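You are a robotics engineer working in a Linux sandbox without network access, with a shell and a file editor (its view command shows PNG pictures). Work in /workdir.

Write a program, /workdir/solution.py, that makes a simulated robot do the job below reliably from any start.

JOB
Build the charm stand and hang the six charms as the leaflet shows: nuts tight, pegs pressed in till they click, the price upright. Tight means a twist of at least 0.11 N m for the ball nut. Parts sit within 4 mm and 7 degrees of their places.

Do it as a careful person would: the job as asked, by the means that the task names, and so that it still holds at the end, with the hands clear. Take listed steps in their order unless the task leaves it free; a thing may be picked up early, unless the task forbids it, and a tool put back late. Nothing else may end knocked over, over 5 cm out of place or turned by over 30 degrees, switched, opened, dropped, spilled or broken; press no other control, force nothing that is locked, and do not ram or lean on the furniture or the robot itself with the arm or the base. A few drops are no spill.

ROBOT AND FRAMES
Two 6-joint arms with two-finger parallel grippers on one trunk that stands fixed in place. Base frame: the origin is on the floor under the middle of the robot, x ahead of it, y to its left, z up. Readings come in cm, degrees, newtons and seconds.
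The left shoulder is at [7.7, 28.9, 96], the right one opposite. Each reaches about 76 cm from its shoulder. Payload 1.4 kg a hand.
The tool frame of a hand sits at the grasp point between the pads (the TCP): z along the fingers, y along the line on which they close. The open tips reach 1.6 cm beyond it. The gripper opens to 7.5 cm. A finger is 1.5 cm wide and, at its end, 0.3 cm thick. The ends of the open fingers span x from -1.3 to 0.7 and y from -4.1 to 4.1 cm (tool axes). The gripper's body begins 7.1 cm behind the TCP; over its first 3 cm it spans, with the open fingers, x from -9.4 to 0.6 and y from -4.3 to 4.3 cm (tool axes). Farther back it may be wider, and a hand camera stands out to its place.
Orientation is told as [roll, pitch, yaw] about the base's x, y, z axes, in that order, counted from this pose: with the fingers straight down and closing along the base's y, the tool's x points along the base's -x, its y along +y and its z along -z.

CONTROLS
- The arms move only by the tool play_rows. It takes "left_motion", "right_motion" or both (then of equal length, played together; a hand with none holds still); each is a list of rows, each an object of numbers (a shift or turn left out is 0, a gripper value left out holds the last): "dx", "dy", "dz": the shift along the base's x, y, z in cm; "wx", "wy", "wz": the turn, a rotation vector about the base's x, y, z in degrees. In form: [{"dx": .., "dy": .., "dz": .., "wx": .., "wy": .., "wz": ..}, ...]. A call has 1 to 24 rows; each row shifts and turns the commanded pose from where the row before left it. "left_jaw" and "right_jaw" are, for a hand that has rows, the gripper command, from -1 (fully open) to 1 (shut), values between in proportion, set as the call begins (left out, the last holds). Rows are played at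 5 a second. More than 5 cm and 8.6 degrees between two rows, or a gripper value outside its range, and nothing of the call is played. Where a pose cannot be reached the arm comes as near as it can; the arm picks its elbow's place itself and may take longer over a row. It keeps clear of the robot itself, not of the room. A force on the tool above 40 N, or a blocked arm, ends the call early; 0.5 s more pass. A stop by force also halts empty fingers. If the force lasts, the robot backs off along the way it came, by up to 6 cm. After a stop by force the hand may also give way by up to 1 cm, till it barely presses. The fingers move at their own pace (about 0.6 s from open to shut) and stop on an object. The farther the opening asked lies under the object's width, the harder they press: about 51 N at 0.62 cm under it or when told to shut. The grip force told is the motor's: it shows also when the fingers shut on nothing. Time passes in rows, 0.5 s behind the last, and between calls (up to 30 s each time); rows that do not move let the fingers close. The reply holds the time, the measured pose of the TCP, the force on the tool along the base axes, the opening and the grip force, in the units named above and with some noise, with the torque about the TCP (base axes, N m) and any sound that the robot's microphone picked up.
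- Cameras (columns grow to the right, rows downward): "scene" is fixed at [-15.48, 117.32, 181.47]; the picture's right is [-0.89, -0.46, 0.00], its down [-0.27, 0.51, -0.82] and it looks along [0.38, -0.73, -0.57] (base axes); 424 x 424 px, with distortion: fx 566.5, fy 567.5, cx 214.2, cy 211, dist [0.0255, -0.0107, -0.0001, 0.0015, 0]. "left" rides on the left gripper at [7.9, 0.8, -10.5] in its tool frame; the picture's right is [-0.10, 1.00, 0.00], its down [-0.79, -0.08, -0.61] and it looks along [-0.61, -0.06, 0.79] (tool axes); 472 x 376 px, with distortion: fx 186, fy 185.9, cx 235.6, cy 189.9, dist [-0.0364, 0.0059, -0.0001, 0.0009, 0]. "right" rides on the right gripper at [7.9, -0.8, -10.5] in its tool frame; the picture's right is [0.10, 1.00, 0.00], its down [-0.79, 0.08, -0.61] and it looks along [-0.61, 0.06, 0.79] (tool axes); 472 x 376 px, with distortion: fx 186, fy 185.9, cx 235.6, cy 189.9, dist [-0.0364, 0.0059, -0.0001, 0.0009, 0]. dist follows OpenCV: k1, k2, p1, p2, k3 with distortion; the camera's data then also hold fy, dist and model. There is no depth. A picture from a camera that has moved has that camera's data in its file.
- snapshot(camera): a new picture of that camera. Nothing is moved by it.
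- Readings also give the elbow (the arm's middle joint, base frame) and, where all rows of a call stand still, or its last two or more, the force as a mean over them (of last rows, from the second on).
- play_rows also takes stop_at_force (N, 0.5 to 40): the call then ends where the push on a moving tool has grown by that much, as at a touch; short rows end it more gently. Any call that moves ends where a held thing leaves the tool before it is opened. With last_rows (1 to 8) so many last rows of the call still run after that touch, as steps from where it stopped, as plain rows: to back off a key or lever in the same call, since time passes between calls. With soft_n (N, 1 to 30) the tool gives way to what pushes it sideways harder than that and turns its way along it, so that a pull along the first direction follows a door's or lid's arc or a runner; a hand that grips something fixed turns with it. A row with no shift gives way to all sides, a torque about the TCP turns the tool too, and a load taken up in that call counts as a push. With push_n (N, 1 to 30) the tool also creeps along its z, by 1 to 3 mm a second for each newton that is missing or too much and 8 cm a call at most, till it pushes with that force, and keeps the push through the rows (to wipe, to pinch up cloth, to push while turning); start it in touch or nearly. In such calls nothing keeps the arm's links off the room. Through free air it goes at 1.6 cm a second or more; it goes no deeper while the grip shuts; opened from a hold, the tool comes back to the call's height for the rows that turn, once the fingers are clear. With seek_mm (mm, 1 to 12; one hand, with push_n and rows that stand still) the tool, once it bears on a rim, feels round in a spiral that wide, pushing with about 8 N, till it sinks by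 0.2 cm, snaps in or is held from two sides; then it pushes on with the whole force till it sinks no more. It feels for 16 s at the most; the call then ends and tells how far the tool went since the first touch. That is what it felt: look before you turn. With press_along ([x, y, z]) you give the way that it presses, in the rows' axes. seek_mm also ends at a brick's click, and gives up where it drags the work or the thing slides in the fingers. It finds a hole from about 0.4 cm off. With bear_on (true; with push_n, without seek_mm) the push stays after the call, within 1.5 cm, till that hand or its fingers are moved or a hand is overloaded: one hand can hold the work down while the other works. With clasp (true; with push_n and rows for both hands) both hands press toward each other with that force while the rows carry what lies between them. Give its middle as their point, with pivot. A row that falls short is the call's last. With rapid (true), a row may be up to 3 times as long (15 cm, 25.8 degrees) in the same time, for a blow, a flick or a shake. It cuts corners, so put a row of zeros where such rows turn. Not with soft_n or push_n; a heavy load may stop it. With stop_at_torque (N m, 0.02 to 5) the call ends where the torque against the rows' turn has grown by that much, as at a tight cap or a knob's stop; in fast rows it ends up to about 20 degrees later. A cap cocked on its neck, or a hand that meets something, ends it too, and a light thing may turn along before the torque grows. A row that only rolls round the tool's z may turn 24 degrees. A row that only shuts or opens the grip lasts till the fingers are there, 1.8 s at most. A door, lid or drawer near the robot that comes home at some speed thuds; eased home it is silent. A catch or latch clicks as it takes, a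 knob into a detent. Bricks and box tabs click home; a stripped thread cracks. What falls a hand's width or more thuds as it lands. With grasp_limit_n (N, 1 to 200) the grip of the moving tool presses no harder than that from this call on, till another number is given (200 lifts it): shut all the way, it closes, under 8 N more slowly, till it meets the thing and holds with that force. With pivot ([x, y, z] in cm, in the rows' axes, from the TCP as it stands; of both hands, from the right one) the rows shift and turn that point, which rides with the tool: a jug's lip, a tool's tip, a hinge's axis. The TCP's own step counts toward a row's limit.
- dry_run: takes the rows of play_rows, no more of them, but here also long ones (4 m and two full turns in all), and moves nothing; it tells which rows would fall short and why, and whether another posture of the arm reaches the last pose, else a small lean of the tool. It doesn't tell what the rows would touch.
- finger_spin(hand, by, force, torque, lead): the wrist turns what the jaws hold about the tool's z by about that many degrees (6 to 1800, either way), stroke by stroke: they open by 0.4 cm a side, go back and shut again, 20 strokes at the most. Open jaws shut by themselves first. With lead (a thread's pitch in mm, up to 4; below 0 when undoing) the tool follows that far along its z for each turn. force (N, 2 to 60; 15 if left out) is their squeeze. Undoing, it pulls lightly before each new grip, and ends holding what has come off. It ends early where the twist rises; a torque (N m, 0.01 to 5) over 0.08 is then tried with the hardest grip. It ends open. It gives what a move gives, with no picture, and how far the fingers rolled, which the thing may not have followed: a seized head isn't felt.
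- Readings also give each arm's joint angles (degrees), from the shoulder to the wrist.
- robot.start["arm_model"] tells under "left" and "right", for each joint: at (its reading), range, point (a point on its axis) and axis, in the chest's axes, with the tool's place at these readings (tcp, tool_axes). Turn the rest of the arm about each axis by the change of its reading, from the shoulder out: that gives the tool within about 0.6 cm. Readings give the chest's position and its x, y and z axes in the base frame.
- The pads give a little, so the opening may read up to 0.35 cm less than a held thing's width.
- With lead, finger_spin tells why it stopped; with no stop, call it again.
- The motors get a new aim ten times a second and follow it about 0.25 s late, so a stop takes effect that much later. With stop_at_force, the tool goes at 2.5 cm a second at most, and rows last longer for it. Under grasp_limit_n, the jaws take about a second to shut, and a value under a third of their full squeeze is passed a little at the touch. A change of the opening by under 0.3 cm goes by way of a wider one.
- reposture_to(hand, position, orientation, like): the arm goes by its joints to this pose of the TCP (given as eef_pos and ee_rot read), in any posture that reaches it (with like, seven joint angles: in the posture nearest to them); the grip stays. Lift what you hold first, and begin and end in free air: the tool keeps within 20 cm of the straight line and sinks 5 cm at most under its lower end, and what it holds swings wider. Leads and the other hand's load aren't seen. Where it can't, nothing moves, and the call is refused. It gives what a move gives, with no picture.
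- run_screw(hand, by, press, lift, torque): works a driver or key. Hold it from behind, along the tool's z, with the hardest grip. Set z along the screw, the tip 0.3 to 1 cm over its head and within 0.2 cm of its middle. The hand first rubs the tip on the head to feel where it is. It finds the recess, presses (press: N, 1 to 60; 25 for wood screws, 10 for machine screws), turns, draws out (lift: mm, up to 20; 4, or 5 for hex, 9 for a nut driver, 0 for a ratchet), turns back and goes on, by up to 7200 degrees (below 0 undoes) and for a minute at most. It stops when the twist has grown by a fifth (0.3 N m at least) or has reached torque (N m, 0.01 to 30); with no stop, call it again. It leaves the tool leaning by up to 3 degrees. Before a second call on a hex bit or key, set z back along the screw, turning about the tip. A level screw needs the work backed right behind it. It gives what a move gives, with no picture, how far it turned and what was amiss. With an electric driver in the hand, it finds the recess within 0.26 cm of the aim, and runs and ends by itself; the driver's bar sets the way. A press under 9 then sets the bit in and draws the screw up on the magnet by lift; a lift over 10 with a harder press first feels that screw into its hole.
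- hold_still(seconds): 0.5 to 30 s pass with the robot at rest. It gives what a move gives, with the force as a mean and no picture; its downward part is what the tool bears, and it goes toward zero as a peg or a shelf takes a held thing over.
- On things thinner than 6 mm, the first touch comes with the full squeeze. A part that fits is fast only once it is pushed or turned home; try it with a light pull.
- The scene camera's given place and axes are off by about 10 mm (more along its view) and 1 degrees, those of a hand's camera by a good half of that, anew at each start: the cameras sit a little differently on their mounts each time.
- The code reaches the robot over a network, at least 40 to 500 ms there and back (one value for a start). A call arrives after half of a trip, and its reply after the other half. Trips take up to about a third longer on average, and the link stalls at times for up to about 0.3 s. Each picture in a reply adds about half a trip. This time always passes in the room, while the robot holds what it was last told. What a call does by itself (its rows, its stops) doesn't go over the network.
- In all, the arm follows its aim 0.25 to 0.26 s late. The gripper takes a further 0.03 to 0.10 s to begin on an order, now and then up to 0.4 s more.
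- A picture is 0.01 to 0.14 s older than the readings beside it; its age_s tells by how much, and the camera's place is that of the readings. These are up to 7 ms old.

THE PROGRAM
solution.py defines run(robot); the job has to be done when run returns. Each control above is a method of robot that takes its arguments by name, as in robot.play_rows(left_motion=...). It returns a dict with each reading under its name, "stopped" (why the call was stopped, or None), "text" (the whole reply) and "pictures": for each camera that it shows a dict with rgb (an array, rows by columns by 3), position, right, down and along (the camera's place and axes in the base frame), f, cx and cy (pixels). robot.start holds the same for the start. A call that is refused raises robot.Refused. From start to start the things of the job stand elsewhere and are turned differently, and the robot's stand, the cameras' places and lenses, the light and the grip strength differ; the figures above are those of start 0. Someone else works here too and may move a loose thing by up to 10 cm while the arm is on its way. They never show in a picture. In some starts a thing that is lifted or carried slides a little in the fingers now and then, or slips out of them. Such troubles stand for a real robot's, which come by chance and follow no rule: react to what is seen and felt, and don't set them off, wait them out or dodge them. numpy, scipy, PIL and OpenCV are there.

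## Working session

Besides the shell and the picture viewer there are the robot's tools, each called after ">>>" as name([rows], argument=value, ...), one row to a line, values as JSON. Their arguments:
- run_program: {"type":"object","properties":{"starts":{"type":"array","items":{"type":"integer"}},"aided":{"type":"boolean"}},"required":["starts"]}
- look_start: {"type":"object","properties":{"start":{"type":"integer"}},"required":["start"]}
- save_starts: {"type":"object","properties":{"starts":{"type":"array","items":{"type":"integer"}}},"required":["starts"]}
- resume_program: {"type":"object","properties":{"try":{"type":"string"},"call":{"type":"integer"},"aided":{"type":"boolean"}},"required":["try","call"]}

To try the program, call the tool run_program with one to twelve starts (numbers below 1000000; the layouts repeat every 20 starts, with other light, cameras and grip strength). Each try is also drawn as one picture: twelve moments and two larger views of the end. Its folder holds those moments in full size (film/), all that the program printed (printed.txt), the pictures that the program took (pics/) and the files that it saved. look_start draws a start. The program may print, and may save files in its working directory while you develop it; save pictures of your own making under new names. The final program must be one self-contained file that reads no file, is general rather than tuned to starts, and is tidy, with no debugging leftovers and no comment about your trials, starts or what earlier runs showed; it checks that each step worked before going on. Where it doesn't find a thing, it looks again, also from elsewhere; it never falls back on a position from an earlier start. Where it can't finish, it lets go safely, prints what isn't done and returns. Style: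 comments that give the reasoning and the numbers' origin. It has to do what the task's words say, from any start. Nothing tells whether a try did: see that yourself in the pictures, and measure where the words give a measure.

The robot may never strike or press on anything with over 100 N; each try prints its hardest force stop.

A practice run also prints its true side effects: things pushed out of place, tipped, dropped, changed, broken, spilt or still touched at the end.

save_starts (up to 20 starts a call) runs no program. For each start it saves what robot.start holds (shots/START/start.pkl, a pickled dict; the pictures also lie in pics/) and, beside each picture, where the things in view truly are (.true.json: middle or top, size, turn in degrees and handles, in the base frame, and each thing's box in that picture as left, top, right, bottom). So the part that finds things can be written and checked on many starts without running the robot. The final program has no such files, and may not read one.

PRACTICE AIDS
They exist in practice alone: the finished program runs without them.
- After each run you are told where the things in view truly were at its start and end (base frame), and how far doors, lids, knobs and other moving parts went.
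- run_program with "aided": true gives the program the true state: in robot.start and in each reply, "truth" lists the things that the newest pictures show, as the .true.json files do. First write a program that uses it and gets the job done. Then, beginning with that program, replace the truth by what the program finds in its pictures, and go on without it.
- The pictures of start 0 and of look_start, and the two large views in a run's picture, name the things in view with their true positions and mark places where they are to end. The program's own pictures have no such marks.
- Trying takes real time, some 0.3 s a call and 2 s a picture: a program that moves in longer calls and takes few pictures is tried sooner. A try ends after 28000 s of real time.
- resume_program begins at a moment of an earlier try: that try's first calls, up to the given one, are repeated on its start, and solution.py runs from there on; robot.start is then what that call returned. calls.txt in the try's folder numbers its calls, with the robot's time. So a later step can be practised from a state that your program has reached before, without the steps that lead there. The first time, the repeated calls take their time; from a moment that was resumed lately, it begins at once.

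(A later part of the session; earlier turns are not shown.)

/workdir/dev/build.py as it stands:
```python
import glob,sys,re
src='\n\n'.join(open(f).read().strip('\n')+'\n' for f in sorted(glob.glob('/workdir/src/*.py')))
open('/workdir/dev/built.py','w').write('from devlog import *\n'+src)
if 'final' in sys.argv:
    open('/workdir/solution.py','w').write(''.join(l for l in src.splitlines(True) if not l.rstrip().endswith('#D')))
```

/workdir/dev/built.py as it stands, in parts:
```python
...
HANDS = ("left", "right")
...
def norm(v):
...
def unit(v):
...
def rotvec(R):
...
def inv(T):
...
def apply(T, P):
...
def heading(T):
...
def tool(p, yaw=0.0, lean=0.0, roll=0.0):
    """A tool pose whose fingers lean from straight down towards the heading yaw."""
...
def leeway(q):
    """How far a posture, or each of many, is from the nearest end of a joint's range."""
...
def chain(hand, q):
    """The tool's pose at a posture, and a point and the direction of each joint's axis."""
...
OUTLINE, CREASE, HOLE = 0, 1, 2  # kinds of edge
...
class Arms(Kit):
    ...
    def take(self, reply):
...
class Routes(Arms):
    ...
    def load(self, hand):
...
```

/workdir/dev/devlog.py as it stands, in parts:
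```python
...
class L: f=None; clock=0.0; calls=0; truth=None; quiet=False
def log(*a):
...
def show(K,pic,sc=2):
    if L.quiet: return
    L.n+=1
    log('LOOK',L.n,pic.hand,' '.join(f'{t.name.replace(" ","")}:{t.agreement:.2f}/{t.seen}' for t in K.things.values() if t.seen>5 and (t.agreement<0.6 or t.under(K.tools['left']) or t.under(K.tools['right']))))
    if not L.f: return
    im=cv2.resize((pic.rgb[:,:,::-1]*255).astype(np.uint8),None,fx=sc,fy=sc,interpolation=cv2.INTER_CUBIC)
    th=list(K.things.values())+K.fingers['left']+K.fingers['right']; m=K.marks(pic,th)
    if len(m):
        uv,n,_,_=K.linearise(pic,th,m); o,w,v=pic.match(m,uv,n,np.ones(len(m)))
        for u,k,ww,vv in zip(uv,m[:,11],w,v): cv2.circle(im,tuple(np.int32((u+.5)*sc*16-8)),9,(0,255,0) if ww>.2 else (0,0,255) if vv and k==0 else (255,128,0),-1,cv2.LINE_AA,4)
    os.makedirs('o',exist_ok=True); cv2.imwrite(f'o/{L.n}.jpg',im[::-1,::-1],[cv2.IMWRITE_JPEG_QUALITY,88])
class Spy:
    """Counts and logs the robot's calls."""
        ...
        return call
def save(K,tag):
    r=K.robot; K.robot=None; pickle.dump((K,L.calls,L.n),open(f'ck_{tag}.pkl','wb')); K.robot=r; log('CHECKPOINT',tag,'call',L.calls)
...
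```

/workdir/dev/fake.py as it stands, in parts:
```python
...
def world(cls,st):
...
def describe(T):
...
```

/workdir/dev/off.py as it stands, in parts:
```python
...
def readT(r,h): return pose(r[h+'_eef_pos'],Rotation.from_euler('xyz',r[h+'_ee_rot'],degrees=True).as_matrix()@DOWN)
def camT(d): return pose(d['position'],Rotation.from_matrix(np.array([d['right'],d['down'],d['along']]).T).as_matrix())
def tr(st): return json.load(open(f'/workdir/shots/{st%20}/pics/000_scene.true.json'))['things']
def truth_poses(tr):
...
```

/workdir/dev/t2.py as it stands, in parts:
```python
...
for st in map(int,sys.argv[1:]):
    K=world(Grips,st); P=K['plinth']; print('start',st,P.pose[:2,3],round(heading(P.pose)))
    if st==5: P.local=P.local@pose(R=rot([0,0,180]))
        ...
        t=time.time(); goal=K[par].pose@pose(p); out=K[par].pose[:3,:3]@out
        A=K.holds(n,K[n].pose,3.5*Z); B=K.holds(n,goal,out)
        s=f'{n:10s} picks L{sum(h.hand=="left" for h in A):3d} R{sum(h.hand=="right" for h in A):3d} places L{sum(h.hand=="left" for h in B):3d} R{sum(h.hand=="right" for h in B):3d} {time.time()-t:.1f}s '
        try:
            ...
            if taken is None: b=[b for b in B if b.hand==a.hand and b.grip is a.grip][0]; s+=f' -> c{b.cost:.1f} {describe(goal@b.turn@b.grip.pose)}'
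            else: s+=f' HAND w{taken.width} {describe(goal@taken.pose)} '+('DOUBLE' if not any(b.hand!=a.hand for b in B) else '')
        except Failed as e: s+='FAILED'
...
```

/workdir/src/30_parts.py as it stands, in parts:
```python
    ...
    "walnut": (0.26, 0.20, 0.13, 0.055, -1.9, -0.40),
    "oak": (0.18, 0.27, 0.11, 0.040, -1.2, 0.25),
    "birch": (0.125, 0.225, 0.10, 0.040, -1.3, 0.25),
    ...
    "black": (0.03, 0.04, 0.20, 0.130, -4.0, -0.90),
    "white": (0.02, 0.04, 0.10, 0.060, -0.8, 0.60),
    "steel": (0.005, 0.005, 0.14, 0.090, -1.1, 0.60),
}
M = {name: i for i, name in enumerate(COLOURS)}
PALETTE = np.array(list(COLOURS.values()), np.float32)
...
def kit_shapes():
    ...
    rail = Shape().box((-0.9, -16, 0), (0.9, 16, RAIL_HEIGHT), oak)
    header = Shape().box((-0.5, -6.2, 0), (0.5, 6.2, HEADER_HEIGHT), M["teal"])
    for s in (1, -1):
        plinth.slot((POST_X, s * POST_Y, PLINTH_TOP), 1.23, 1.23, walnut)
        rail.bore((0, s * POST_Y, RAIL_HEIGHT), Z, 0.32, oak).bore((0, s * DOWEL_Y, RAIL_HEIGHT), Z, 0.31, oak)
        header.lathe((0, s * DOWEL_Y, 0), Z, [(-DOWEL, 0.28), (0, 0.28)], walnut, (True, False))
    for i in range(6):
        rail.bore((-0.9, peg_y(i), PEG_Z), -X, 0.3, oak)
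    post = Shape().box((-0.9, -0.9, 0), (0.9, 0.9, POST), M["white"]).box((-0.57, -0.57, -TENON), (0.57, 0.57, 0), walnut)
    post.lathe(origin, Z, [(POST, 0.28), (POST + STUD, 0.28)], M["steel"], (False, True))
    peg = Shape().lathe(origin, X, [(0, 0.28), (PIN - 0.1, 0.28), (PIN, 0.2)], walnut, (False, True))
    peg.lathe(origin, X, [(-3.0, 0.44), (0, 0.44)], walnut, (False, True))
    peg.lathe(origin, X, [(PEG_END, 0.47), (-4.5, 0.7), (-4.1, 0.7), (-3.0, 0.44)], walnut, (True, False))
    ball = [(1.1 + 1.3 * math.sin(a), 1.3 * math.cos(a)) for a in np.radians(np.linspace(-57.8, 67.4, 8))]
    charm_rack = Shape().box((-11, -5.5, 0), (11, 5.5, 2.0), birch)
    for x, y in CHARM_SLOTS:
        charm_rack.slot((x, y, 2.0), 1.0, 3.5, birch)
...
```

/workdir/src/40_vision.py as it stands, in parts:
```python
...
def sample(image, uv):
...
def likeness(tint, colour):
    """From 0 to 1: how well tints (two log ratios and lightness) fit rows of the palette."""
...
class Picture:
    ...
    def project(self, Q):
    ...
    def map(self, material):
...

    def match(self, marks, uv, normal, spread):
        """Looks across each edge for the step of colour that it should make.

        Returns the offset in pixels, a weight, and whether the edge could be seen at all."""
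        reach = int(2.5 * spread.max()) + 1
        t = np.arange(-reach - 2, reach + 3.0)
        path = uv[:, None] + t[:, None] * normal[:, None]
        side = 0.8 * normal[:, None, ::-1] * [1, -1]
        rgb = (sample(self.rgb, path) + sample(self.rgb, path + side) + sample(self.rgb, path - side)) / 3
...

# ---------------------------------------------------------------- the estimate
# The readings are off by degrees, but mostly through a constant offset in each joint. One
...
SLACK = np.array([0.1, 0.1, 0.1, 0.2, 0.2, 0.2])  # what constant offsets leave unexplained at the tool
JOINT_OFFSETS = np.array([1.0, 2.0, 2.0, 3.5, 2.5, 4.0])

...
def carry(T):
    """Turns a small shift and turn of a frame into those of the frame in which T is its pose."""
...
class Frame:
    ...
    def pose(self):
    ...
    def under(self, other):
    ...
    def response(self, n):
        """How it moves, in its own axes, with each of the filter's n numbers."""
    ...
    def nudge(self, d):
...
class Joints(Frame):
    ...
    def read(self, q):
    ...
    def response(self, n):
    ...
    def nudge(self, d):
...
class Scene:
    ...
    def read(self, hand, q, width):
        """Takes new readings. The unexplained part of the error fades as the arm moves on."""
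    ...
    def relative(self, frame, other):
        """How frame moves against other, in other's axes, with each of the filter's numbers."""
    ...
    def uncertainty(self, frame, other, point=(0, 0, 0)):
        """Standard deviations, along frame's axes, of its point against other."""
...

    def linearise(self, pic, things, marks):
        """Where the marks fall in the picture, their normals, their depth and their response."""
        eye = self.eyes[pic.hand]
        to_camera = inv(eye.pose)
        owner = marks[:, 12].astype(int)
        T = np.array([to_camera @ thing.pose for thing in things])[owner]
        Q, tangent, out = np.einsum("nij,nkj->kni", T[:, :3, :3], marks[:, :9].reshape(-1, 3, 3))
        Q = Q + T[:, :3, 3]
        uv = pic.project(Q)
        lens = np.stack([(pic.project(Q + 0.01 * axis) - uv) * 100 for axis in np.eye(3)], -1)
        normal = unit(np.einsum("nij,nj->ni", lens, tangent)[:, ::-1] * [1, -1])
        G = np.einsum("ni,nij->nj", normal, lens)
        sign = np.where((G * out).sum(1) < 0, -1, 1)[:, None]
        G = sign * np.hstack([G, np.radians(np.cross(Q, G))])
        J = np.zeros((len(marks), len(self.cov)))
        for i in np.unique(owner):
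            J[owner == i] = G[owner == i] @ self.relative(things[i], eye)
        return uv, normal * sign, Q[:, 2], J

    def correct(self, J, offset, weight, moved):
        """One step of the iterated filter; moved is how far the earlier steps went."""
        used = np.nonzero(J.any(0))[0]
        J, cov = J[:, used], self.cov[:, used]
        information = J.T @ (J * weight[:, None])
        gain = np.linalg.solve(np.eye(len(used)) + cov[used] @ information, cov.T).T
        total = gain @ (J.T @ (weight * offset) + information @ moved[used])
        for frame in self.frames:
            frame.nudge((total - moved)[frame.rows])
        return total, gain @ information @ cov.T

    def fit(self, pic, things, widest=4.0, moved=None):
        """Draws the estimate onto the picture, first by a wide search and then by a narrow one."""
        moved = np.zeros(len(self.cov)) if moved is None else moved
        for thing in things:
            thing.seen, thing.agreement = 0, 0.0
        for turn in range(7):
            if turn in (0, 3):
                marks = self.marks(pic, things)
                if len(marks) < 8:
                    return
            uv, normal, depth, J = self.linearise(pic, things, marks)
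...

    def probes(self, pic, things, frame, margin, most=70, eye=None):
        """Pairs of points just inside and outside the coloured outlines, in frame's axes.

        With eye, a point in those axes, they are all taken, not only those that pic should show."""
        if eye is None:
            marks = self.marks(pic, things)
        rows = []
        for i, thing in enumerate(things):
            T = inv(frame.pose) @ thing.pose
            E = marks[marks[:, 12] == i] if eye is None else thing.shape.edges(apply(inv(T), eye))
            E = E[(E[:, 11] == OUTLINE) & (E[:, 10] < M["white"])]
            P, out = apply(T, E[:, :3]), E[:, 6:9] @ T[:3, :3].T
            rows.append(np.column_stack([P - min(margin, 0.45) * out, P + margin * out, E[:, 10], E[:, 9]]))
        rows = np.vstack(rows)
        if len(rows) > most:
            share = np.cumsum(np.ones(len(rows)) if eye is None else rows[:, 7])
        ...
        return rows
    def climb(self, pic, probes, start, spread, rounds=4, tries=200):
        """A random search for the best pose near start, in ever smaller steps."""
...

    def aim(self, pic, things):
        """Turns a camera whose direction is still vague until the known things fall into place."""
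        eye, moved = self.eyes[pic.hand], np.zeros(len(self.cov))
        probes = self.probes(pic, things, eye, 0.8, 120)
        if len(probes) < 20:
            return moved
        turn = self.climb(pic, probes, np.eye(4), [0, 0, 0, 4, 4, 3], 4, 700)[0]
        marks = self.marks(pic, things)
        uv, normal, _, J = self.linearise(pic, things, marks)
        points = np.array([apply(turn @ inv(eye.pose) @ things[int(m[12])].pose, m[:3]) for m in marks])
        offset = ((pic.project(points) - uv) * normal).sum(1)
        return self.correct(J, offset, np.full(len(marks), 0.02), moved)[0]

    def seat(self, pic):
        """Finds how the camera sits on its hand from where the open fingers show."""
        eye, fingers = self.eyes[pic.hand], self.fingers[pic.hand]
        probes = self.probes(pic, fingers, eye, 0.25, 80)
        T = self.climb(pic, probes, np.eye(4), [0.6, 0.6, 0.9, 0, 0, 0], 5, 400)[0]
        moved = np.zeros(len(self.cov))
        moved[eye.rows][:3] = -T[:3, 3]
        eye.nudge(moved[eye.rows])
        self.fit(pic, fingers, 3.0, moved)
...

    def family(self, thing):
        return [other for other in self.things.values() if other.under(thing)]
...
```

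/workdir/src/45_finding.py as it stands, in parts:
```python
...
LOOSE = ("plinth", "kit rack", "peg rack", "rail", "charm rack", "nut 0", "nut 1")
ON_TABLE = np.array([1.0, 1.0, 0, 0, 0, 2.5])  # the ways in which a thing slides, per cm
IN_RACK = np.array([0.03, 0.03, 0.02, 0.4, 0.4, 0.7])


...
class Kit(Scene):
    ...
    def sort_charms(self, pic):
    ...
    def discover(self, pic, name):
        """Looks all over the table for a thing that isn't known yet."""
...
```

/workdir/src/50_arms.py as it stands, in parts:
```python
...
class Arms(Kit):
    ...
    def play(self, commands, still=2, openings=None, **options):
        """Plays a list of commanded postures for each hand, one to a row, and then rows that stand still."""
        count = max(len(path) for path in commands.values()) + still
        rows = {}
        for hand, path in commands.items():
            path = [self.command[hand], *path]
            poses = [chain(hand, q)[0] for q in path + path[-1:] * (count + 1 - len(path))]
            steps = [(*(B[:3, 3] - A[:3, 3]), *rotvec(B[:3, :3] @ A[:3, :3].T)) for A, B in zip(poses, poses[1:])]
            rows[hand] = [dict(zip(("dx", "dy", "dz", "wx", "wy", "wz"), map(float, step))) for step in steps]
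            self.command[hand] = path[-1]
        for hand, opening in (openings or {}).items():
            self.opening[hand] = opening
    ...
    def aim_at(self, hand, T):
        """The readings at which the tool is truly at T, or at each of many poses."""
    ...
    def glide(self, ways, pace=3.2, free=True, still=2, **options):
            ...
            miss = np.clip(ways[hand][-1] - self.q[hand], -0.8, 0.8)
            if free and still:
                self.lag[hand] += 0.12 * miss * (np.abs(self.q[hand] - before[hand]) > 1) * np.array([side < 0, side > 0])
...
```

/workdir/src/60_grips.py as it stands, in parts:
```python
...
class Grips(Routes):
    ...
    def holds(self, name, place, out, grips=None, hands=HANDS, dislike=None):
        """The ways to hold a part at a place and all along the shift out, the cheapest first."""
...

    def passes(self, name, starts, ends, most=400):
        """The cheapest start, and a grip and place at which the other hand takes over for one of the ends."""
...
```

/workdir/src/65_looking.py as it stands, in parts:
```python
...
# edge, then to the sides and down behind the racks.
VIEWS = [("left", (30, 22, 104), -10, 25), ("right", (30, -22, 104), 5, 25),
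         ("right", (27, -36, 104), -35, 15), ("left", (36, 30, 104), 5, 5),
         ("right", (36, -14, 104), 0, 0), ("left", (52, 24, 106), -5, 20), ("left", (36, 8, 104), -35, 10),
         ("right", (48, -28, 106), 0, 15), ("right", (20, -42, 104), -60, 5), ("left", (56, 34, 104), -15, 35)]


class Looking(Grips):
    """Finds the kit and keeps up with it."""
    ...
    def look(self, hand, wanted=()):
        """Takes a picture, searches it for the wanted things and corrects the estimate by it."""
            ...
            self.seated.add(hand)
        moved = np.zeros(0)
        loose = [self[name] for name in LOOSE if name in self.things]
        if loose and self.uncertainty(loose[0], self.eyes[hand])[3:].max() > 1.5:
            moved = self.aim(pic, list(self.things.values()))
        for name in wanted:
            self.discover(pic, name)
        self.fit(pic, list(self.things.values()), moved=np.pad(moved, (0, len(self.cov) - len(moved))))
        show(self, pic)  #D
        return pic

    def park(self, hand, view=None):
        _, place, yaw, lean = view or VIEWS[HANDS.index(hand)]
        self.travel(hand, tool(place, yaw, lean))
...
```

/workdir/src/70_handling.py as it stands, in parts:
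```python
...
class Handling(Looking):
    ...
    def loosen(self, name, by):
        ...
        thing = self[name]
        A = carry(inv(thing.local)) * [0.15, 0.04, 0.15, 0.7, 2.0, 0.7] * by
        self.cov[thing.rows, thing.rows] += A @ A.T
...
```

View /workdir/v/a.png

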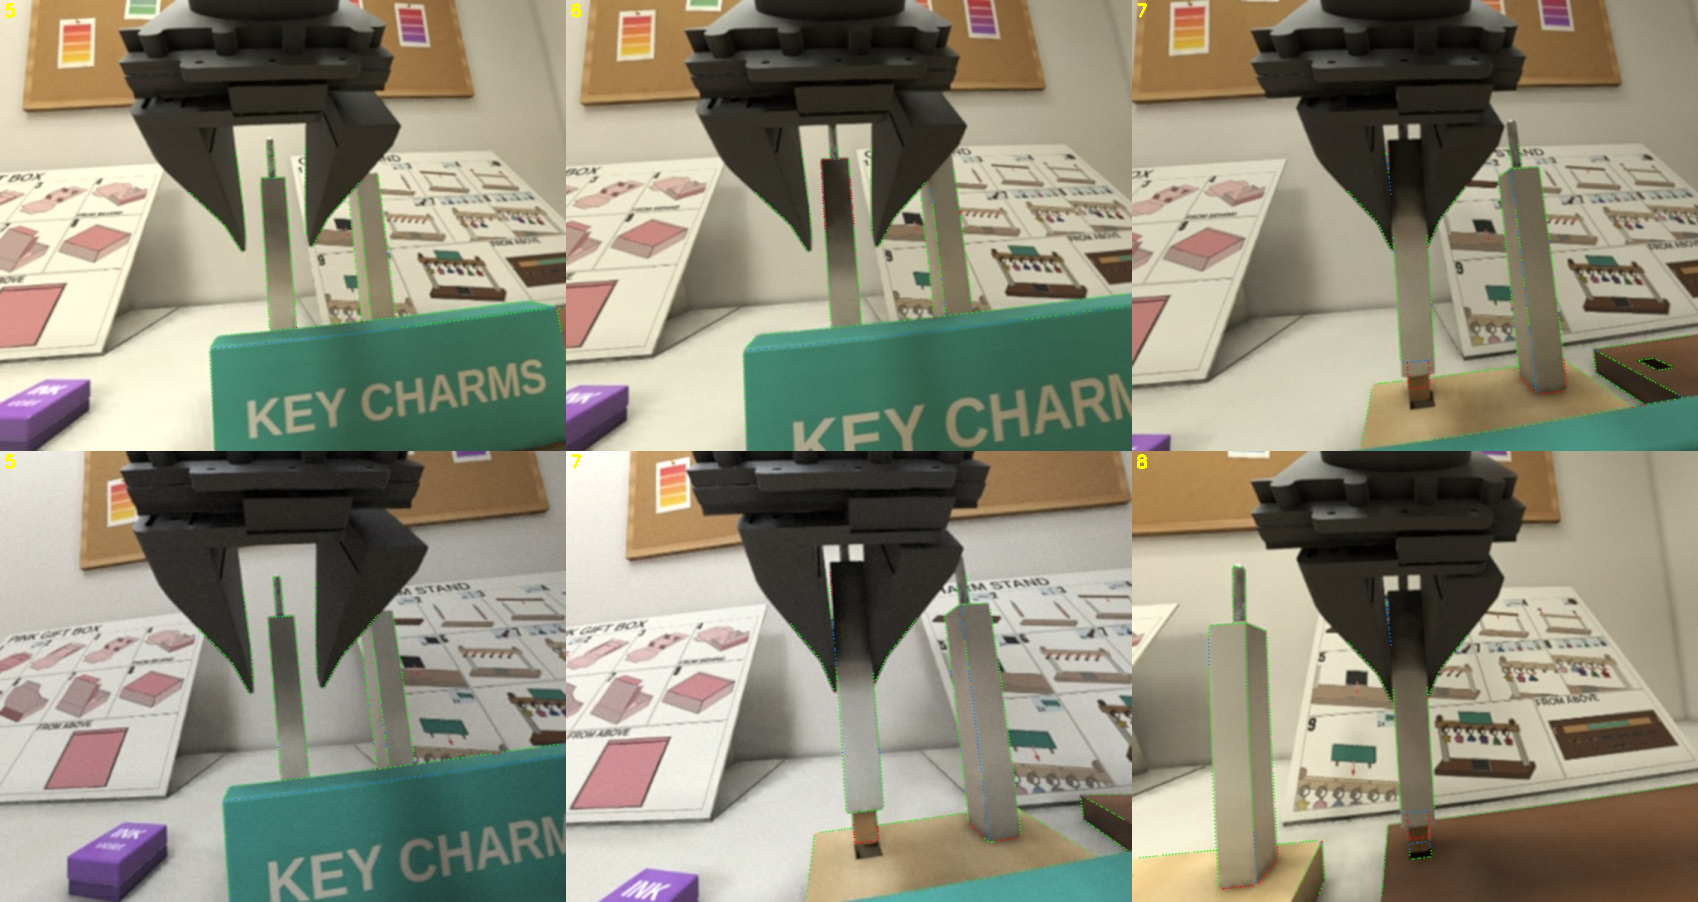

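```bash
cd /workdir; python3 - <<'E'
s=open('src/40_vision.py').read()
a=s.index('    def match(self'); b=s.index('# ---------------------------------------------------------------- the estimate')
s=s[:a]+'''    def steps(self, marks, uv, normal, reach):
        """Looks across each edge, reach pixels either way, for the step of colour that it should make.

        Returns each pixel's exact offset and score, and whether the edge can be seen where it should be."""
        t = np.arange(-reach - 2, reach + 3.0)
        path = uv[:, None] + t[:, None] * normal[:, None]
        side = 0.8 * normal[:, None, ::-1] * [1, -1]
        rgb = (sample(self.rgb, path) + sample(self.rgb, path + side) + sample(self.rgb, path - side)) / 3
        tint = sample(self.tint, path)
        material, kind = marks[:, 10].astype(int), marks[:, 11, None]
        like = likeness(tint, PALETTE[material][:, None])
        inside, outside = like[:, :-4], like[:, 4:]
        step = rgb[:, 2:] - rgb[:, :-2]
        size = np.linalg.norm(step, axis=2)
        before, at, after = size[:, :-2], size[:, 1:-1], size[:, 2:]
        peak = (at > before) & (at >= after)
        offset = t[2:-2] + np.where(peak, (before - after) / np.minimum(2 * (before - 2 * at + after), -1e-6), 0)
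        pale = (material >= M["white"])[:, None]  # as pale as the room, so anything may lie beyond
        fitting = np.select([kind == HOLE, kind == CREASE, pale],
                            [(0.2 + 0.8 * outside) * (step[:, 1:-1].sum(2) > 0), 0.5 * inside * outside, 0.1 + 0.9 * inside],
                            (0.05 + 0.95 * inside) * (1 - 0.9 * outside))
        middle = [reach, reach + 4]
        dark = likeness(tint[:, middle], PALETTE[M["black"]]).min(1) > 0.5
        blends = (like[:, middle].min(1) > 0.4) & (kind[:, 0] == OUTLINE) & (~pale[:, 0] | (at[:, reach] < 0.03))
        return offset, peak * fitting * at ** 2 / (at ** 2 + 0.05 ** 2), ~dark & ~blends

    def match(self, marks, uv, normal, spread):
        """Each edge's likeliest offset within about spread pixels, its weight, and whether it can be seen."""
        offset, score, visible = self.steps(marks, uv, normal, int(2.5 * spread.max()) + 1)
        score = score * np.exp(-0.5 * (offset / spread[:, None]) ** 2)
        best = np.arange(len(score)), score.argmax(1)
        return offset[best], score[best] ** 2 / (score.sum(1) + 0.05), visible


'''+s[b:]
a=s.index('    def linearise'); b=s.index('    def probes(')
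s=s[:a]+'''    def linearise(self, pic, things, marks):
        """Where the marks fall in the picture, their normals, their depth and their response.

        That is given both to a move in the camera's axes and to each of the filter's numbers."""
        eye = self.eyes[pic.hand]
        to_camera = inv(eye.pose)
        owner = marks[:, 12].astype(int)
        T = np.array([to_camera @ thing.pose for thing in things])[owner]
        Q, tangent, out = np.einsum("nij,nkj->kni", T[:, :3, :3], marks[:, :9].reshape(-1, 3, 3))
        Q = Q + T[:, :3, 3]
        uv = pic.project(Q)
        lens = np.stack([(pic.project(Q + 0.01 * axis) - uv) * 100 for axis in np.eye(3)], -1)
        normal = unit(np.einsum("nij,nj->ni", lens, tangent)[:, ::-1] * [1, -1])
        G = np.einsum("ni,nij->nj", normal, lens)
        sign = np.where((G * out).sum(1) < 0, -1, 1)[:, None]
        G = sign * np.hstack([G, np.radians(np.cross(Q, G))])
        J = np.zeros((len(marks), len(self.cov)))
        for i in np.unique(owner):
            J[owner == i] = G[owner == i] @ self.relative(things[i], eye)
        return uv, normal * sign, Q[:, 2], G, J

    def correct(self, J, offset, weight, moved):
        """One step of the iterated filter; moved is how far the earlier steps went."""
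        used = np.nonzero(J.any(0))[0]
        J, cov = J[:, used], self.cov[:, used]
        information = J.T @ (J * weight[:, None])
        gain = np.linalg.solve(np.eye(len(used)) + cov[used] @ information, cov.T).T
        total = gain @ (J.T @ (weight * offset) + information @ moved[used])
        for frame in self.frames:
            frame.nudge((total - moved)[frame.rows])
        gained = gain @ information @ cov.T
        return total, (gained + gained.T) / 2

    def anneal(self, score, G, cov):
        """The offsets, by a move with that covariance, which put most marks on steps; and their log odds."""
        count, reach = len(G), score.shape[1] // 2
        A = G @ np.linalg.cholesky(cov + 1e-9 * np.eye(6))
        moves = self.random.normal(size=(700, 6)) * np.linspace(0, 1.6, 700)[:, None]
        for blur in (4.0, 2.6, 1.7, 1.1, 1.0):
            table = np.minimum(cv2.filter2D(score, -1, np.exp(-0.5 * (np.arange(-9.0, 10) / blur) ** 2)[None]), 1)
            columns = np.clip(np.rint(moves @ A.T).astype(int) + reach, 0, 2 * reach)
            odds = table[np.arange(count), columns].sum(1) * 0.6 / (1 + count / 120) - 0.5 * (moves ** 2).sum(1)
            best = moves[np.argsort(-odds)[:15]]
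            # Steps that move the marks by about the blur, and so go far along what few marks fix.
            stride = np.linalg.cholesky(np.linalg.inv(np.eye(6) + A.T @ A * 6 / (count * blur ** 2)))
            moves = np.vstack([best, np.repeat(best, 20, 0) + self.random.normal(size=(300, 6)) @ stride.T])
        return A @ best[0], odds.max()

    def surprise(self, thing):
        """The covariance of what may happen to a thing unannounced: a push, or a slide in the fingers."""
        if thing.parent in self.tools.values() and thing.name in self.things:
            A = carry(inv(thing.local)) * IN_FINGERS * 5
        else:
            A = np.diag(ON_TABLE * 0.7 * (thing.parent is None))
        return A @ A.T

    def catch(self, pic, things, marks):
        """Brings the estimate near enough for a narrow search, the best seen things first.

        Each move is tried on a whole thing's edges, so that no edge is taken for its neighbour."""
        eye, owner = self.eyes[pic.hand], marks[:, 12].astype(int)
        families = [np.array([other.under(thing) for other in things])[owner] for thing in things]
        moved, told = np.zeros(len(self.cov)), np.zeros_like(self.cov)
        for thing, family in sorted(zip(things, families), key=lambda pair: -pair[1].sum()):
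            own = marks[family][::max(1, math.ceil(family.sum() / 160))]
            if len(own) < 8:
                break
            uv, normal, _, G, J = self.linearise(pic, things, own)
            R, extra = self.relative(thing, eye), self.surprise(thing)
            covs = [R @ self.cov @ R.T, R @ self.cov @ R.T + R[:, thing.rows] @ extra @ R[:, thing.rows].T]
            reach = 2.2 * math.sqrt(((G @ covs[1]) * G).sum(1).max())
            if reach < 3:
                continue
            score = pic.steps(own, uv, normal, int(min(reach + 4, 45)))[1]
            offset, odds = self.anneal(score, G, covs[0])
            if extra.any():
                other, other_odds = self.anneal(score, G, covs[1])
                if other_odds > odds + 4:
                    log("   surprise", thing.name, odds, other_odds, np.abs(other).max())  #D
                    self.cov[thing.rows, thing.rows] += extra
                    offset = other
            hits = pic.match(own, uv + offset[:, None] * normal, normal, np.full(len(own), 1.5))[1]
            step, gained = self.correct(J, offset, hits * (hits.mean() > 0.15) * 8 / (8 + len(own)), 0 * moved)
            moved, told = moved + step, told + gained
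            self.cov -= gained
        self.cov += told
        return moved

    def fit(self, pic, things):
        """Draws the estimate onto the picture, first by a wide search and then by a narrow one."""
        for thing in things:
            thing.seen, thing.agreement = 0, 0.0
        moved = self.catch(pic, things, self.marks(pic, things)) if things else None
        marks = self.marks(pic, things) if things else []
        if len(marks) < 8:
            return
        owner = marks[:, 12].astype(int)
        # The errors along one thing's edges go together, so many points count for less each.
        crowd = 1 + np.bincount(owner)[owner] / 30
        for spread in (2.2, 1.6, 1.2, 1.0):
            uv, normal, depth, _, J = self.linearise(pic, things, marks)
            offset, weight, visible = pic.match(marks, uv, normal, np.full(len(marks), spread))
            variance = (0.3 ** 2 + (0.02 * pic.f[0] / depth) ** 2 + 0.1 * (spread - 1) ** 2) * crowd
            moved, gained = self.correct(J, offset, weight / variance, moved)
        self.cov -= gained
        telling = visible & (marks[:, 11] == OUTLINE)
        for i, thing in enumerate(things):
            own = telling & (owner == i)
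            thing.seen = int(own.sum())
            thing.agreement = float((weight[own] > 0.2).mean()) if thing.seen else 0.0

'''+s[b:]
s=s.replace("uv, normal, _, J = self.linearise(pic, things, marks)\n        points","uv, normal, _, _, J = self.linearise(pic, things, marks)\n        points")
s=s.replace('''JOINT_OFFSETS = np''','''ON_TABLE = np.array([1.0, 1.0, 0, 0, 0, 2.5])            # the ways in which a thing slides, per cm
IN_FINGERS = np.array([0.15, 0.02, 0.15, 0.4, 2.0, 0.4])  # and how a part settles in a grip, in the tool's axes
JOINT_OFFSETS = np''')
# aim commits a weak update, seat goes through fit
a=s.index('    def aim(self'); b=s.index('    def family(')
s=s[:a]+'''    def aim(self, pic, things):
        """Turns a camera whose direction is still vague until the known things fall into place."""
        eye = self.eyes[pic.hand]
        probes = self.probes(pic, things, eye, 0.8, 120)
        if len(probes) > 20:
            turn = self.climb(pic, probes, np.eye(4), [0, 0, 0, 4, 4, 3], 4, 700)[0]
            marks = self.marks(pic, things)
            uv, normal, _, _, J = self.linearise(pic, things, marks)
            points = np.array([apply(turn @ inv(eye.pose) @ things[int(m[12])].pose, m[:3]) for m in marks])
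            offset = ((pic.project(points) - uv) * normal).sum(1)
            self.cov -= self.correct(J, offset, np.full(len(marks), 0.3 / len(marks)), np.zeros(len(self.cov)))[1]

    def seat(self, pic):
        """Finds how the camera sits on its hand from where the open fingers show."""
        eye, fingers = self.eyes[pic.hand], self.fingers[pic.hand]
        probes = self.probes(pic, fingers, eye, 0.25, 80)
        eye.local = eye.local @ inv(self.climb(pic, probes, np.eye(4), [0.6, 0.6, 0.9, 0, 0, 0], 5, 400)[0])
        self.fit(pic, fingers)
        return min(finger.agreement for finger in fingers) > 0.6

'''+s[b:]
s=s.replace('''            own = marks[family][::max(1, math.ceil(family.sum() / 160))]
            if len(own) < 8:
                break''','''            own = marks[family][::max(1, math.ceil(family.sum() / 160))]
            if len(own) < 8 or thing.rows is None:
                continue''')
s=s.replace('''        if thing.parent in self.tools.values() and thing.name in self.things:''','''        if thing.parent in self.tools.values():''')
open('src/40_vision.py','w').write(s)
s=open('src/45_finding.py').read()
s=s.replace("ON_TABLE = np.array([1.0, 1.0, 0, 0, 0, 2.5])  # the ways in which a thing slides, per cm\n","")
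open('src/45_finding.py','w').write(s)
s=open('src/30_parts.py').read()
s=s.replace('"white": (0.02, 0.04, 0.10, 0.060, -0.8, 0.60)','"white": (0.03, 0.05, 0.14, 0.070, -3.0, 0.60)').replace('"steel": (0.005, 0.005, 0.14, 0.090, -1.1, 0.60)','"steel": (0.01, 0.01, 0.16, 0.090, -3.0, 0.60)')
s=s.replace('(0.57, 0.57, 0), walnut)','(0.57, 0.57, 0), oak)').replace('"oak": (0.18, 0.27, 0.11, 0.040, -1.2, 0.25)','"oak": (0.18, 0.27, 0.11, 0.040, -1.6, 0.25)')
open('src/30_parts.py','w').write(s)
s=open('src/65_looking.py').read()
a=s.index('        moved = np.zeros(0)'); b=s.index('        show(self')
s=s[:a]+'''        loose = [self[name] for name in LOOSE if name in self.things]
        if loose and self.uncertainty(loose[0], self.eyes[hand])[3:].max() > 2:
            self.aim(pic, list(self.things.values()))
        for name in wanted:
            self.discover(pic, name)
        # Pictures from nearly the same place share their errors, so some doubt has to come back.
        for thing in self.things.values():
            self.cov[thing.rows, thing.rows] += self.surprise(thing) * 0.03 ** 2
        dump(self, pic)  #D
        self.fit(pic, list(self.things.values()))
'''+s[b:]
s=s.replace('("right", (27, -36, 104), -35, 15)','("right", (30, -36, 104), -35, 15)').replace('(20, -42, 104), -60, 5','(24, -46, 102), -60, 5')
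open('src/65_looking.py','w').write(s)
s=open('src/70_handling.py').read()
s=s.replace("* [0.15, 0.04, 0.15, 0.7, 2.0, 0.7] * by","* IN_FINGERS * by")
open('src/70_handling.py','w').write(s)
s=open('src/50_arms.py').read()
s=s.replace('''        count = max(len(path) for path in commands.values()) + still
        rows = {}
        for hand, path in commands.items():
            path = [self.command[hand], *path]
            poses = [chain(hand, q)[0] for q in path + path[-1:] * (count + 1 - len(path))]
            steps = [(*(B[:3, 3] - A[:3, 3]), *rotvec(B[:3, :3] @ A[:3, :3].T)) for A, B in zip(poses, poses[1:])]
            rows[hand] = [dict(zip(("dx", "dy", "dz", "wx", "wy", "wz"), map(float, step))) for step in steps]
            self.command[hand] = path[-1]
''','''        rows = {hand: [] for hand in commands}
        for hand, path in commands.items():
            for q in path:
                A, B = chain(hand, self.command[hand])[0], chain(hand, q)[0]
                step = np.concatenate([B[:3, 3] - A[:3, 3], rotvec(B[:3, :3] @ A[:3, :3].T)])
                parts = int(max(norm(step[:3]) / 4.9, norm(step[3:]) / 8.5)) + 1  # the most that a row may take
                rows[hand] += [dict(zip(("dx", "dy", "dz", "wx", "wy", "wz"), (step / parts).tolist()))] * parts
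                self.command[hand] = q
        count = max(map(len, rows.values())) + still
        for hand in rows:
            rows[hand] += [{"dx": 0.0}] * (count - len(rows[hand]))
''')
s=s.replace('''            if free and still:''','''            trace(self, hand, ways[hand][-1], len(leads[hand][0]))  #D
            if free and still:''')
open('src/50_arms.py','w').write(s)
s=open('dev/devlog.py').read()
s=s.replace("uv,n,_,_=K.linearise","uv,n,*_=K.linearise")
a=s.index('def save(')
s=s[:a]+'''import copy,traceback,sys
def shapes_of(K): return {**K.shapes,'F0':K.fingers['left'][0].shape,'F1':K.fingers['left'][1].shape,'F2':K.fingers['right'][0].shape,'F3':K.fingers['right'][1].shape,'palm':K.tools['left'].shape,'fore':K.forearm,'wrist':K.wrist}
def write(K,extra,f):
    ids={id(v):k for k,v in shapes_of(K).items()}; C=copy.copy(K); C.robot=None; C.known_grips={}
    class P(pickle.Pickler):
        def persistent_id(s,o): return ids.get(id(o))
    P(open(f,'wb')).dump((C,extra))
def restore(f,fresh):
    S=shapes_of(fresh)
    class U(pickle.Unpickler):
        def persistent_load(s,k): return S[k]
    K,extra=U(open(f,'rb')).load(); K.__class__=type(fresh)
    for k,v in fresh.__dict__.items(): K.__dict__.setdefault(k,v)
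    K.shapes=fresh.shapes
    return K,extra
class Still:
    class Refused(Exception): pass
    def __init__(s,st=0): s.start=pickle.load(open(f'/workdir/shots/{st}/start.pkl','rb'))
    def reposture_to(s,**k): raise s.Refused()
def dump(K,pic):
    if L.f:
        os.makedirs('o',exist_ok=True); p=copy.copy(pic); p.maps={}; p.tint=None; p.rgb=(pic.rgb*255+.5).astype(np.uint8); write(K,(p,L.truth),f'o/{L.n+1}.pkl')
def save(K,tag): write(K,(L.calls,L.n),f'ck_{tag}.pkl'); log('CHECKPOINT',tag,'call',L.calls)
def begin(robot,cls,ck=None):
    L.f=open('log.txt','w'); L.t=open('trace.txt','w')
    if not ck: return cls(Spy(robot))
    K,(L.calls,L.n)=restore('/workdir/runs/'+ck+'.pkl',cls(Still())); K.robot=Spy(robot); return K
def trace(K,hand,aim,n):
    if L.f:
        import built; A=built.chain(hand,aim)[0]; B=built.chain(hand,K.q[hand])[0]
        print(f'[{L.calls}|{L.clock:.0f}]',hand,n,'aim',A[:3,3],'miss',B[:3,3]-A[:3,3],'dq',K.q[hand]-aim,'q',K.q[hand].round(),'w',K.width[hand],file=L.t,flush=True)
def truth(name): return [(*t['centre'],t['yaw'],t['tilt']) for t in L.truth or [] if name in t['name']]
def guarded(f):
    def run(robot):
        try: f(robot)
        except Exception: log('CRASH',traceback.format_exc()[-900:])
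    return run
'''
open('dev/devlog.py','w').write(s)
E
python3 dev/build.py; cd dev; python3 - <<'E'
from fake import *
K=world(Looking,0)
for h,*v in VIEWS: q=K.aim_at(h,tool(*v)); print(h,v,q,leeway(q))
E
```

```text
left [(30, 22, 104), -10, 25] [ 19.58 -15.89 105.28  65.93  94.03   8.7 ] 19.105591131382013
right [(30, -22, 104), 5, 25] [ 20.25 -15.64 105.04  66.38  96.38  13.88] 19.355332732648634
right [(30, -36, 104), -35, 15] [-13.99  -7.73  97.21  76.47  95.32  20.35] 9.525315195647423
left [(36, 30, 104), 5, 5] [-0.44 12.99 75.6  86.42 90.4   4.54] -0.41930384528021136
right [(36, -14, 104), 0, 0] [24.94 27.62 56.11 96.27 90.   24.94] -10.269161500700577
left [(52, 24, 106), -5, 20] [ 7.52 49.78 13.76 96.48 90.86  2.36] -10.47648845189245
left [(36, 8, 104), -35, 10] [36.21 26.34 57.08 86.59 90.21  1.19] -0.5857275377970836
right [(48, -28, 106), 0, 15] [ 2.73 41.52 26.92 96.58 90.71  2.64] -10.578919259425575
right [(24, -46, 102), -60, 5] [-43.6   -1.41  96.2   80.41  91.41  16.34] 5.588914757588711
left [(56, 34, 104), -15, 35] [ -7.13  34.22  49.79  63.02  77.52 -18.42] 22.977194688558313
```

```bash
cd /workdir; python3 - <<'E'
s=open('src/65_looking.py').read()
a=s.index('VIEWS = '); b=s.index('class Looking')
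s=s[:a]+'''VIEWS = [("left", (30, 22, 104), -10, 25), ("right", (30, -22, 104), 5, 25),
         ("right", (30, -36, 104), -35, 18), ("left", (37, 30, 102), 5, 14),
         ("right", (36, -14, 100), 5, 16), ("left", (52, 24, 103), -5, 30), ("left", (36, 8, 102), -35, 16),
         ("right", (48, -28, 102), 0, 25), ("right", (24, -46, 102), -60, 8), ("left", (56, 34, 104), -15, 35)]


'''+s[b:]
open('src/65_looking.py','w').write(s)
E
cat > dev/t1.py <<'E'
from fake import *
L.quiet=not os.environ.get('DBG')
for st in map(int,sys.argv[1:]):
    LL=[e for e in pickle.load(open(f'/workdir/runs/008_start{st}/log.pkl','rb')) if 'snap' in e]; TP=truth_poses(tr(st))
    R=Still(st); K=Looking(R); K.mounts={e['snap']:inv(readT(e['r'],e['snap']))@camT(e['pic']) for e in LL[:2]}
    for h in HANDS: K.eyes[h].local=K.mounts[h].copy()
    inn=[];ts=[];ag=[]
    for i,e in enumerate(LL):
        t=time.time(); K.take(e['r']); R.snapshot=lambda camera:{'pictures':{camera:e['pic']}}; h=e['snap']
        before=inv(K.eyes[h].pose)@K['plinth'].pose if 'plinth' in K.things else None
        pic=K.look(h,[n for n in LOOSE if n not in K.things] if i<4 else [])
        if 'charm rack' in K.things: K.sort_charms(pic)
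        if i>3: inn.append(norm((inv(inv(K.eyes[h].pose)@K['plinth'].pose)@before)[:3,3])); ts.append(time.time()-t)
        ag+=[t.agreement for t in K.things.values() if t.seen>15]
    out=[]
    for n in LOOSE:
        if n not in K.things: out.append(n+' MISSING'); continue
        c=[m for m in TP if m[:3]==n[:3]]; G=TP['plinth']@inv(K['plinth'].pose) if st!=5 else np.eye(4)
        d=min((inv(TP[m])@G@K[n].pose for m in c),key=lambda d:norm(d[:3,3])); out.append(f'{n[:3]} {d[:2,3]} {heading(d) if n[0]!="n" else 0:.1f}')
    print(st,K.seated,f'inn {np.mean(inn):.2f} {np.max(inn):.2f} t {np.mean(ts):.2f} ag {np.mean(ag):.2f} low {np.mean(np.array(ag)<.5):.2f}',*out[1:],'abs',(K['plinth'].pose-TP['plinth'])[:2,3])
E
cd dev; python3 t1.py 0 2 4 5 9 11 12 15
```

```text
0 {'left', 'right'} inn 0.25 0.67 t 0.15 ag 0.86 low 0.01 kit [-0.3   0.09] 0.2 peg [-0.17  0.01] -0.1 rai [-0.17 -0.06] 0.0 cha [ 0.05 -0.05] 0.3 nut [0.24 0.33] 0.0 nut [ 0.25 -0.09] 0.0 abs [-0.07 -0.62]
2 {'left', 'right'} inn 0.30 0.71 t 0.14 ag 0.90 low 0.00 kit [-0.12  0.06] 0.5 peg [-0.17  0.02] -0.2 rai [-0.06 -0.13] -0.1 cha [-0.02 -0.04] -0.1 nut [-0.16  0.09] 0.0 nut [-0.1   0.12] 0.0 abs [0.04 1.41]
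4 {'left', 'right'} inn 0.37 1.61 t 0.14 ag 0.88 low 0.02 kit [-0.07  0.2 ] -0.5 peg [-0.14  0.14] 0.3 rai [-7.46 49.12] -1.1 cha [-0.17 -0.02] 0.0 nut [ 0.05 -0.11] 0.0 nut [20.88 -3.67] 0.0 abs [-1.31 -1.16]
5 {'left', 'right'} inn 0.29 0.62 t 0.16 ag 0.90 low 0.01 kit [-0.1  -0.25] -0.5 peg [-0.43 -0.22] -0.8 rai [-0.28 -0.28] -0.9 cha [-0.43 -0.58] -0.5 nut [-0.04  0.23] 0.0 nut [ 0.27 -0.25] 0.0 abs [-0.21 -0.44]
9 {'left', 'right'} inn 0.29 0.59 t 0.14 ag 0.90 low 0.00 kit [-0.32 -0.09] 0.5 peg [-0.1  -0.11] 0.5 rai [-0.04 -0.28] 1.0 cha [ 0.14 -0.14] 0.2 nut [-0.35  0.35] 0.0 nut [0.13 0.05] 0.0 abs [1.05 0.75]
11 {'left', 'right'} inn 0.29 0.72 t 0.16 ag 0.86 low 0.02 kit [-0.23  0.1 ] 0.3 peg [-0.16  0.02] 0.2 rai [-0.09 -0.12] 0.3 cha [ 0.07 -0.05] 0.0 nut [-0.12  0.21] 0.0 nut [ 0.27 -0.11] 0.0 abs [1.65 1.33]
12 {'left', 'right'} inn 0.34 1.09 t 0.13 ag 0.87 low 0.01 kit [0.02 0.04] 0.2 peg [-0.04  0.1 ] -0.1 rai [-0.03  0.04] 0.2 cha [-0.09 -0.02] -0.2 nut [0.2  0.07] 0.0 nut [ 0.18 -0.08] 0.0 abs [ 0.07 -2.32]
15 {'left', 'right'} inn 0.32 0.88 t 0.15 ag 0.87 low 0.01 kit [0.06 0.15] -0.3 peg [-0.15  0.04] -0.4 rai [-0.11  0.04] -0.1 cha [-0.24 -0.07] -0.4 nut [-0.01  0.15] 0.0 nut [-0.03 -0.01] 0.0 abs [-0.59 -0.57]
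```

```bash
cd /workdir; sed -i 's/most=400/most=3000/' src/60_grips.py; python3 - <<'E'
s=open('/workdir/dev/t2.py').read()
s=s.replace("A=K.holds(n,K[n].pose,3.5*Z); B=K.holds(n,goal,out)","""if os.environ.get('ONLY') and not n.startswith(tuple(os.environ['ONLY'].split(','))): K.put(n,K[par],pose(p),np.zeros(6)); continue
        if n=='header': goal=goal@pose(.9*Z)
        A=K.holds(n,K[n].pose,3.5*Z); B=K.holds(n,goal,out)""")
s=s.replace("s+=f' HAND w{taken.width} {describe(goal@taken.pose)} '","s+=f' at {a.grip.pose[:3,3].round(1)} HAND w{taken.width} {taken.pose[:3,3].round(1)} {describe(goal@taken.pose)} '").replace("print('start',st,P.pose[:2,3],round(heading(P.pose)))","").replace("s=f'{n:10s}","s=f'{st} {n:10s}")
open('/workdir/dev/t2.py','w').write(s)
E
cd dev; ONLY="post 1,header" python3 t2.py 0 2 3 7 10 11 15 18
```

```text
0 post 1     picks L 32 R  0 places L  0 R 46 0.4s left c1.0 w1.8 y1 l80 r-0 at [-0.8  0.  11.8] HAND w1.8 [ 0.7 -0.   5.8] y-179 l70 r0  1.3s
0 header     picks L 24 R  0 places L  0 R  0 0.4s FAILED 0.4s
2 post 1     picks L 32 R  0 places L  0 R 50 0.5s left c1.0 w1.8 y-0 l80 r0 at [-0.8  0.  11.8] HAND w1.8 [ 0.7 -0.   5.8] y180 l70 r0  1.8s
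2 header     picks L 17 R  0 places L  0 R  0 0.3s FAILED 0.3s
3 post 1     picks L 32 R  0 places L  0 R 46 0.4s left c1.0 w1.8 y7 l80 r-0 at [-0.8  0.  11.8] HAND w1.8 [ 0.7 -0.   5.8] y-171 l70 r-0  1.7s
3 header     picks L 11 R  0 places L  0 R  0 0.2s FAILED 0.2s
7 post 1     picks L 36 R  0 places L 14 R116 0.6s left c0.6 w1.8 y8 l80 r-0 -> c0.6 y-9 l80 r0 0.6s
7 header     picks L 42 R  0 places L  0 R  1 0.3s left c0.2 w1.0 y-82 l50 r-0 at [0.  0.4 3.4] HAND w1.0 [ 0.  -5.   3.3] y81 l70 r-0  0.3s
10 post 1     picks L 44 R 22 places L  0 R 38 0.6s right c0.3 w1.8 y4 l60 r0 -> c0.2 y-9 l60 r0 0.6s
10 header     picks L 26 R  2 places L  0 R  0 0.4s FAILED 0.4s
11 post 1     picks L 22 R  0 places L  0 R 46 0.5s left c1.0 w1.8 y-1 l90 r0 at [-0.8  0.  11.7] HAND w1.8 [ 0.7 -0.   5.8] y-175 l70 r0  1.2s
11 header     picks L  0 R  0 places L  0 R  0 0.2s FAILED 0.2s
15 post 1     picks L 24 R  8 places L  0 R 36 0.4s right c0.9 w1.8 y6 l80 r-0 -> c0.6 y4 l80 r-0 0.4s
15 header     picks L 13 R  0 places L  0 R  0 0.2s FAILED 0.2s
18 post 1     picks L 32 R  0 places L  0 R 36 0.3s FAILED 1.7s
18 header     picks L 29 R  0 places L  0 R  0 0.2s FAILED 0.2s
```

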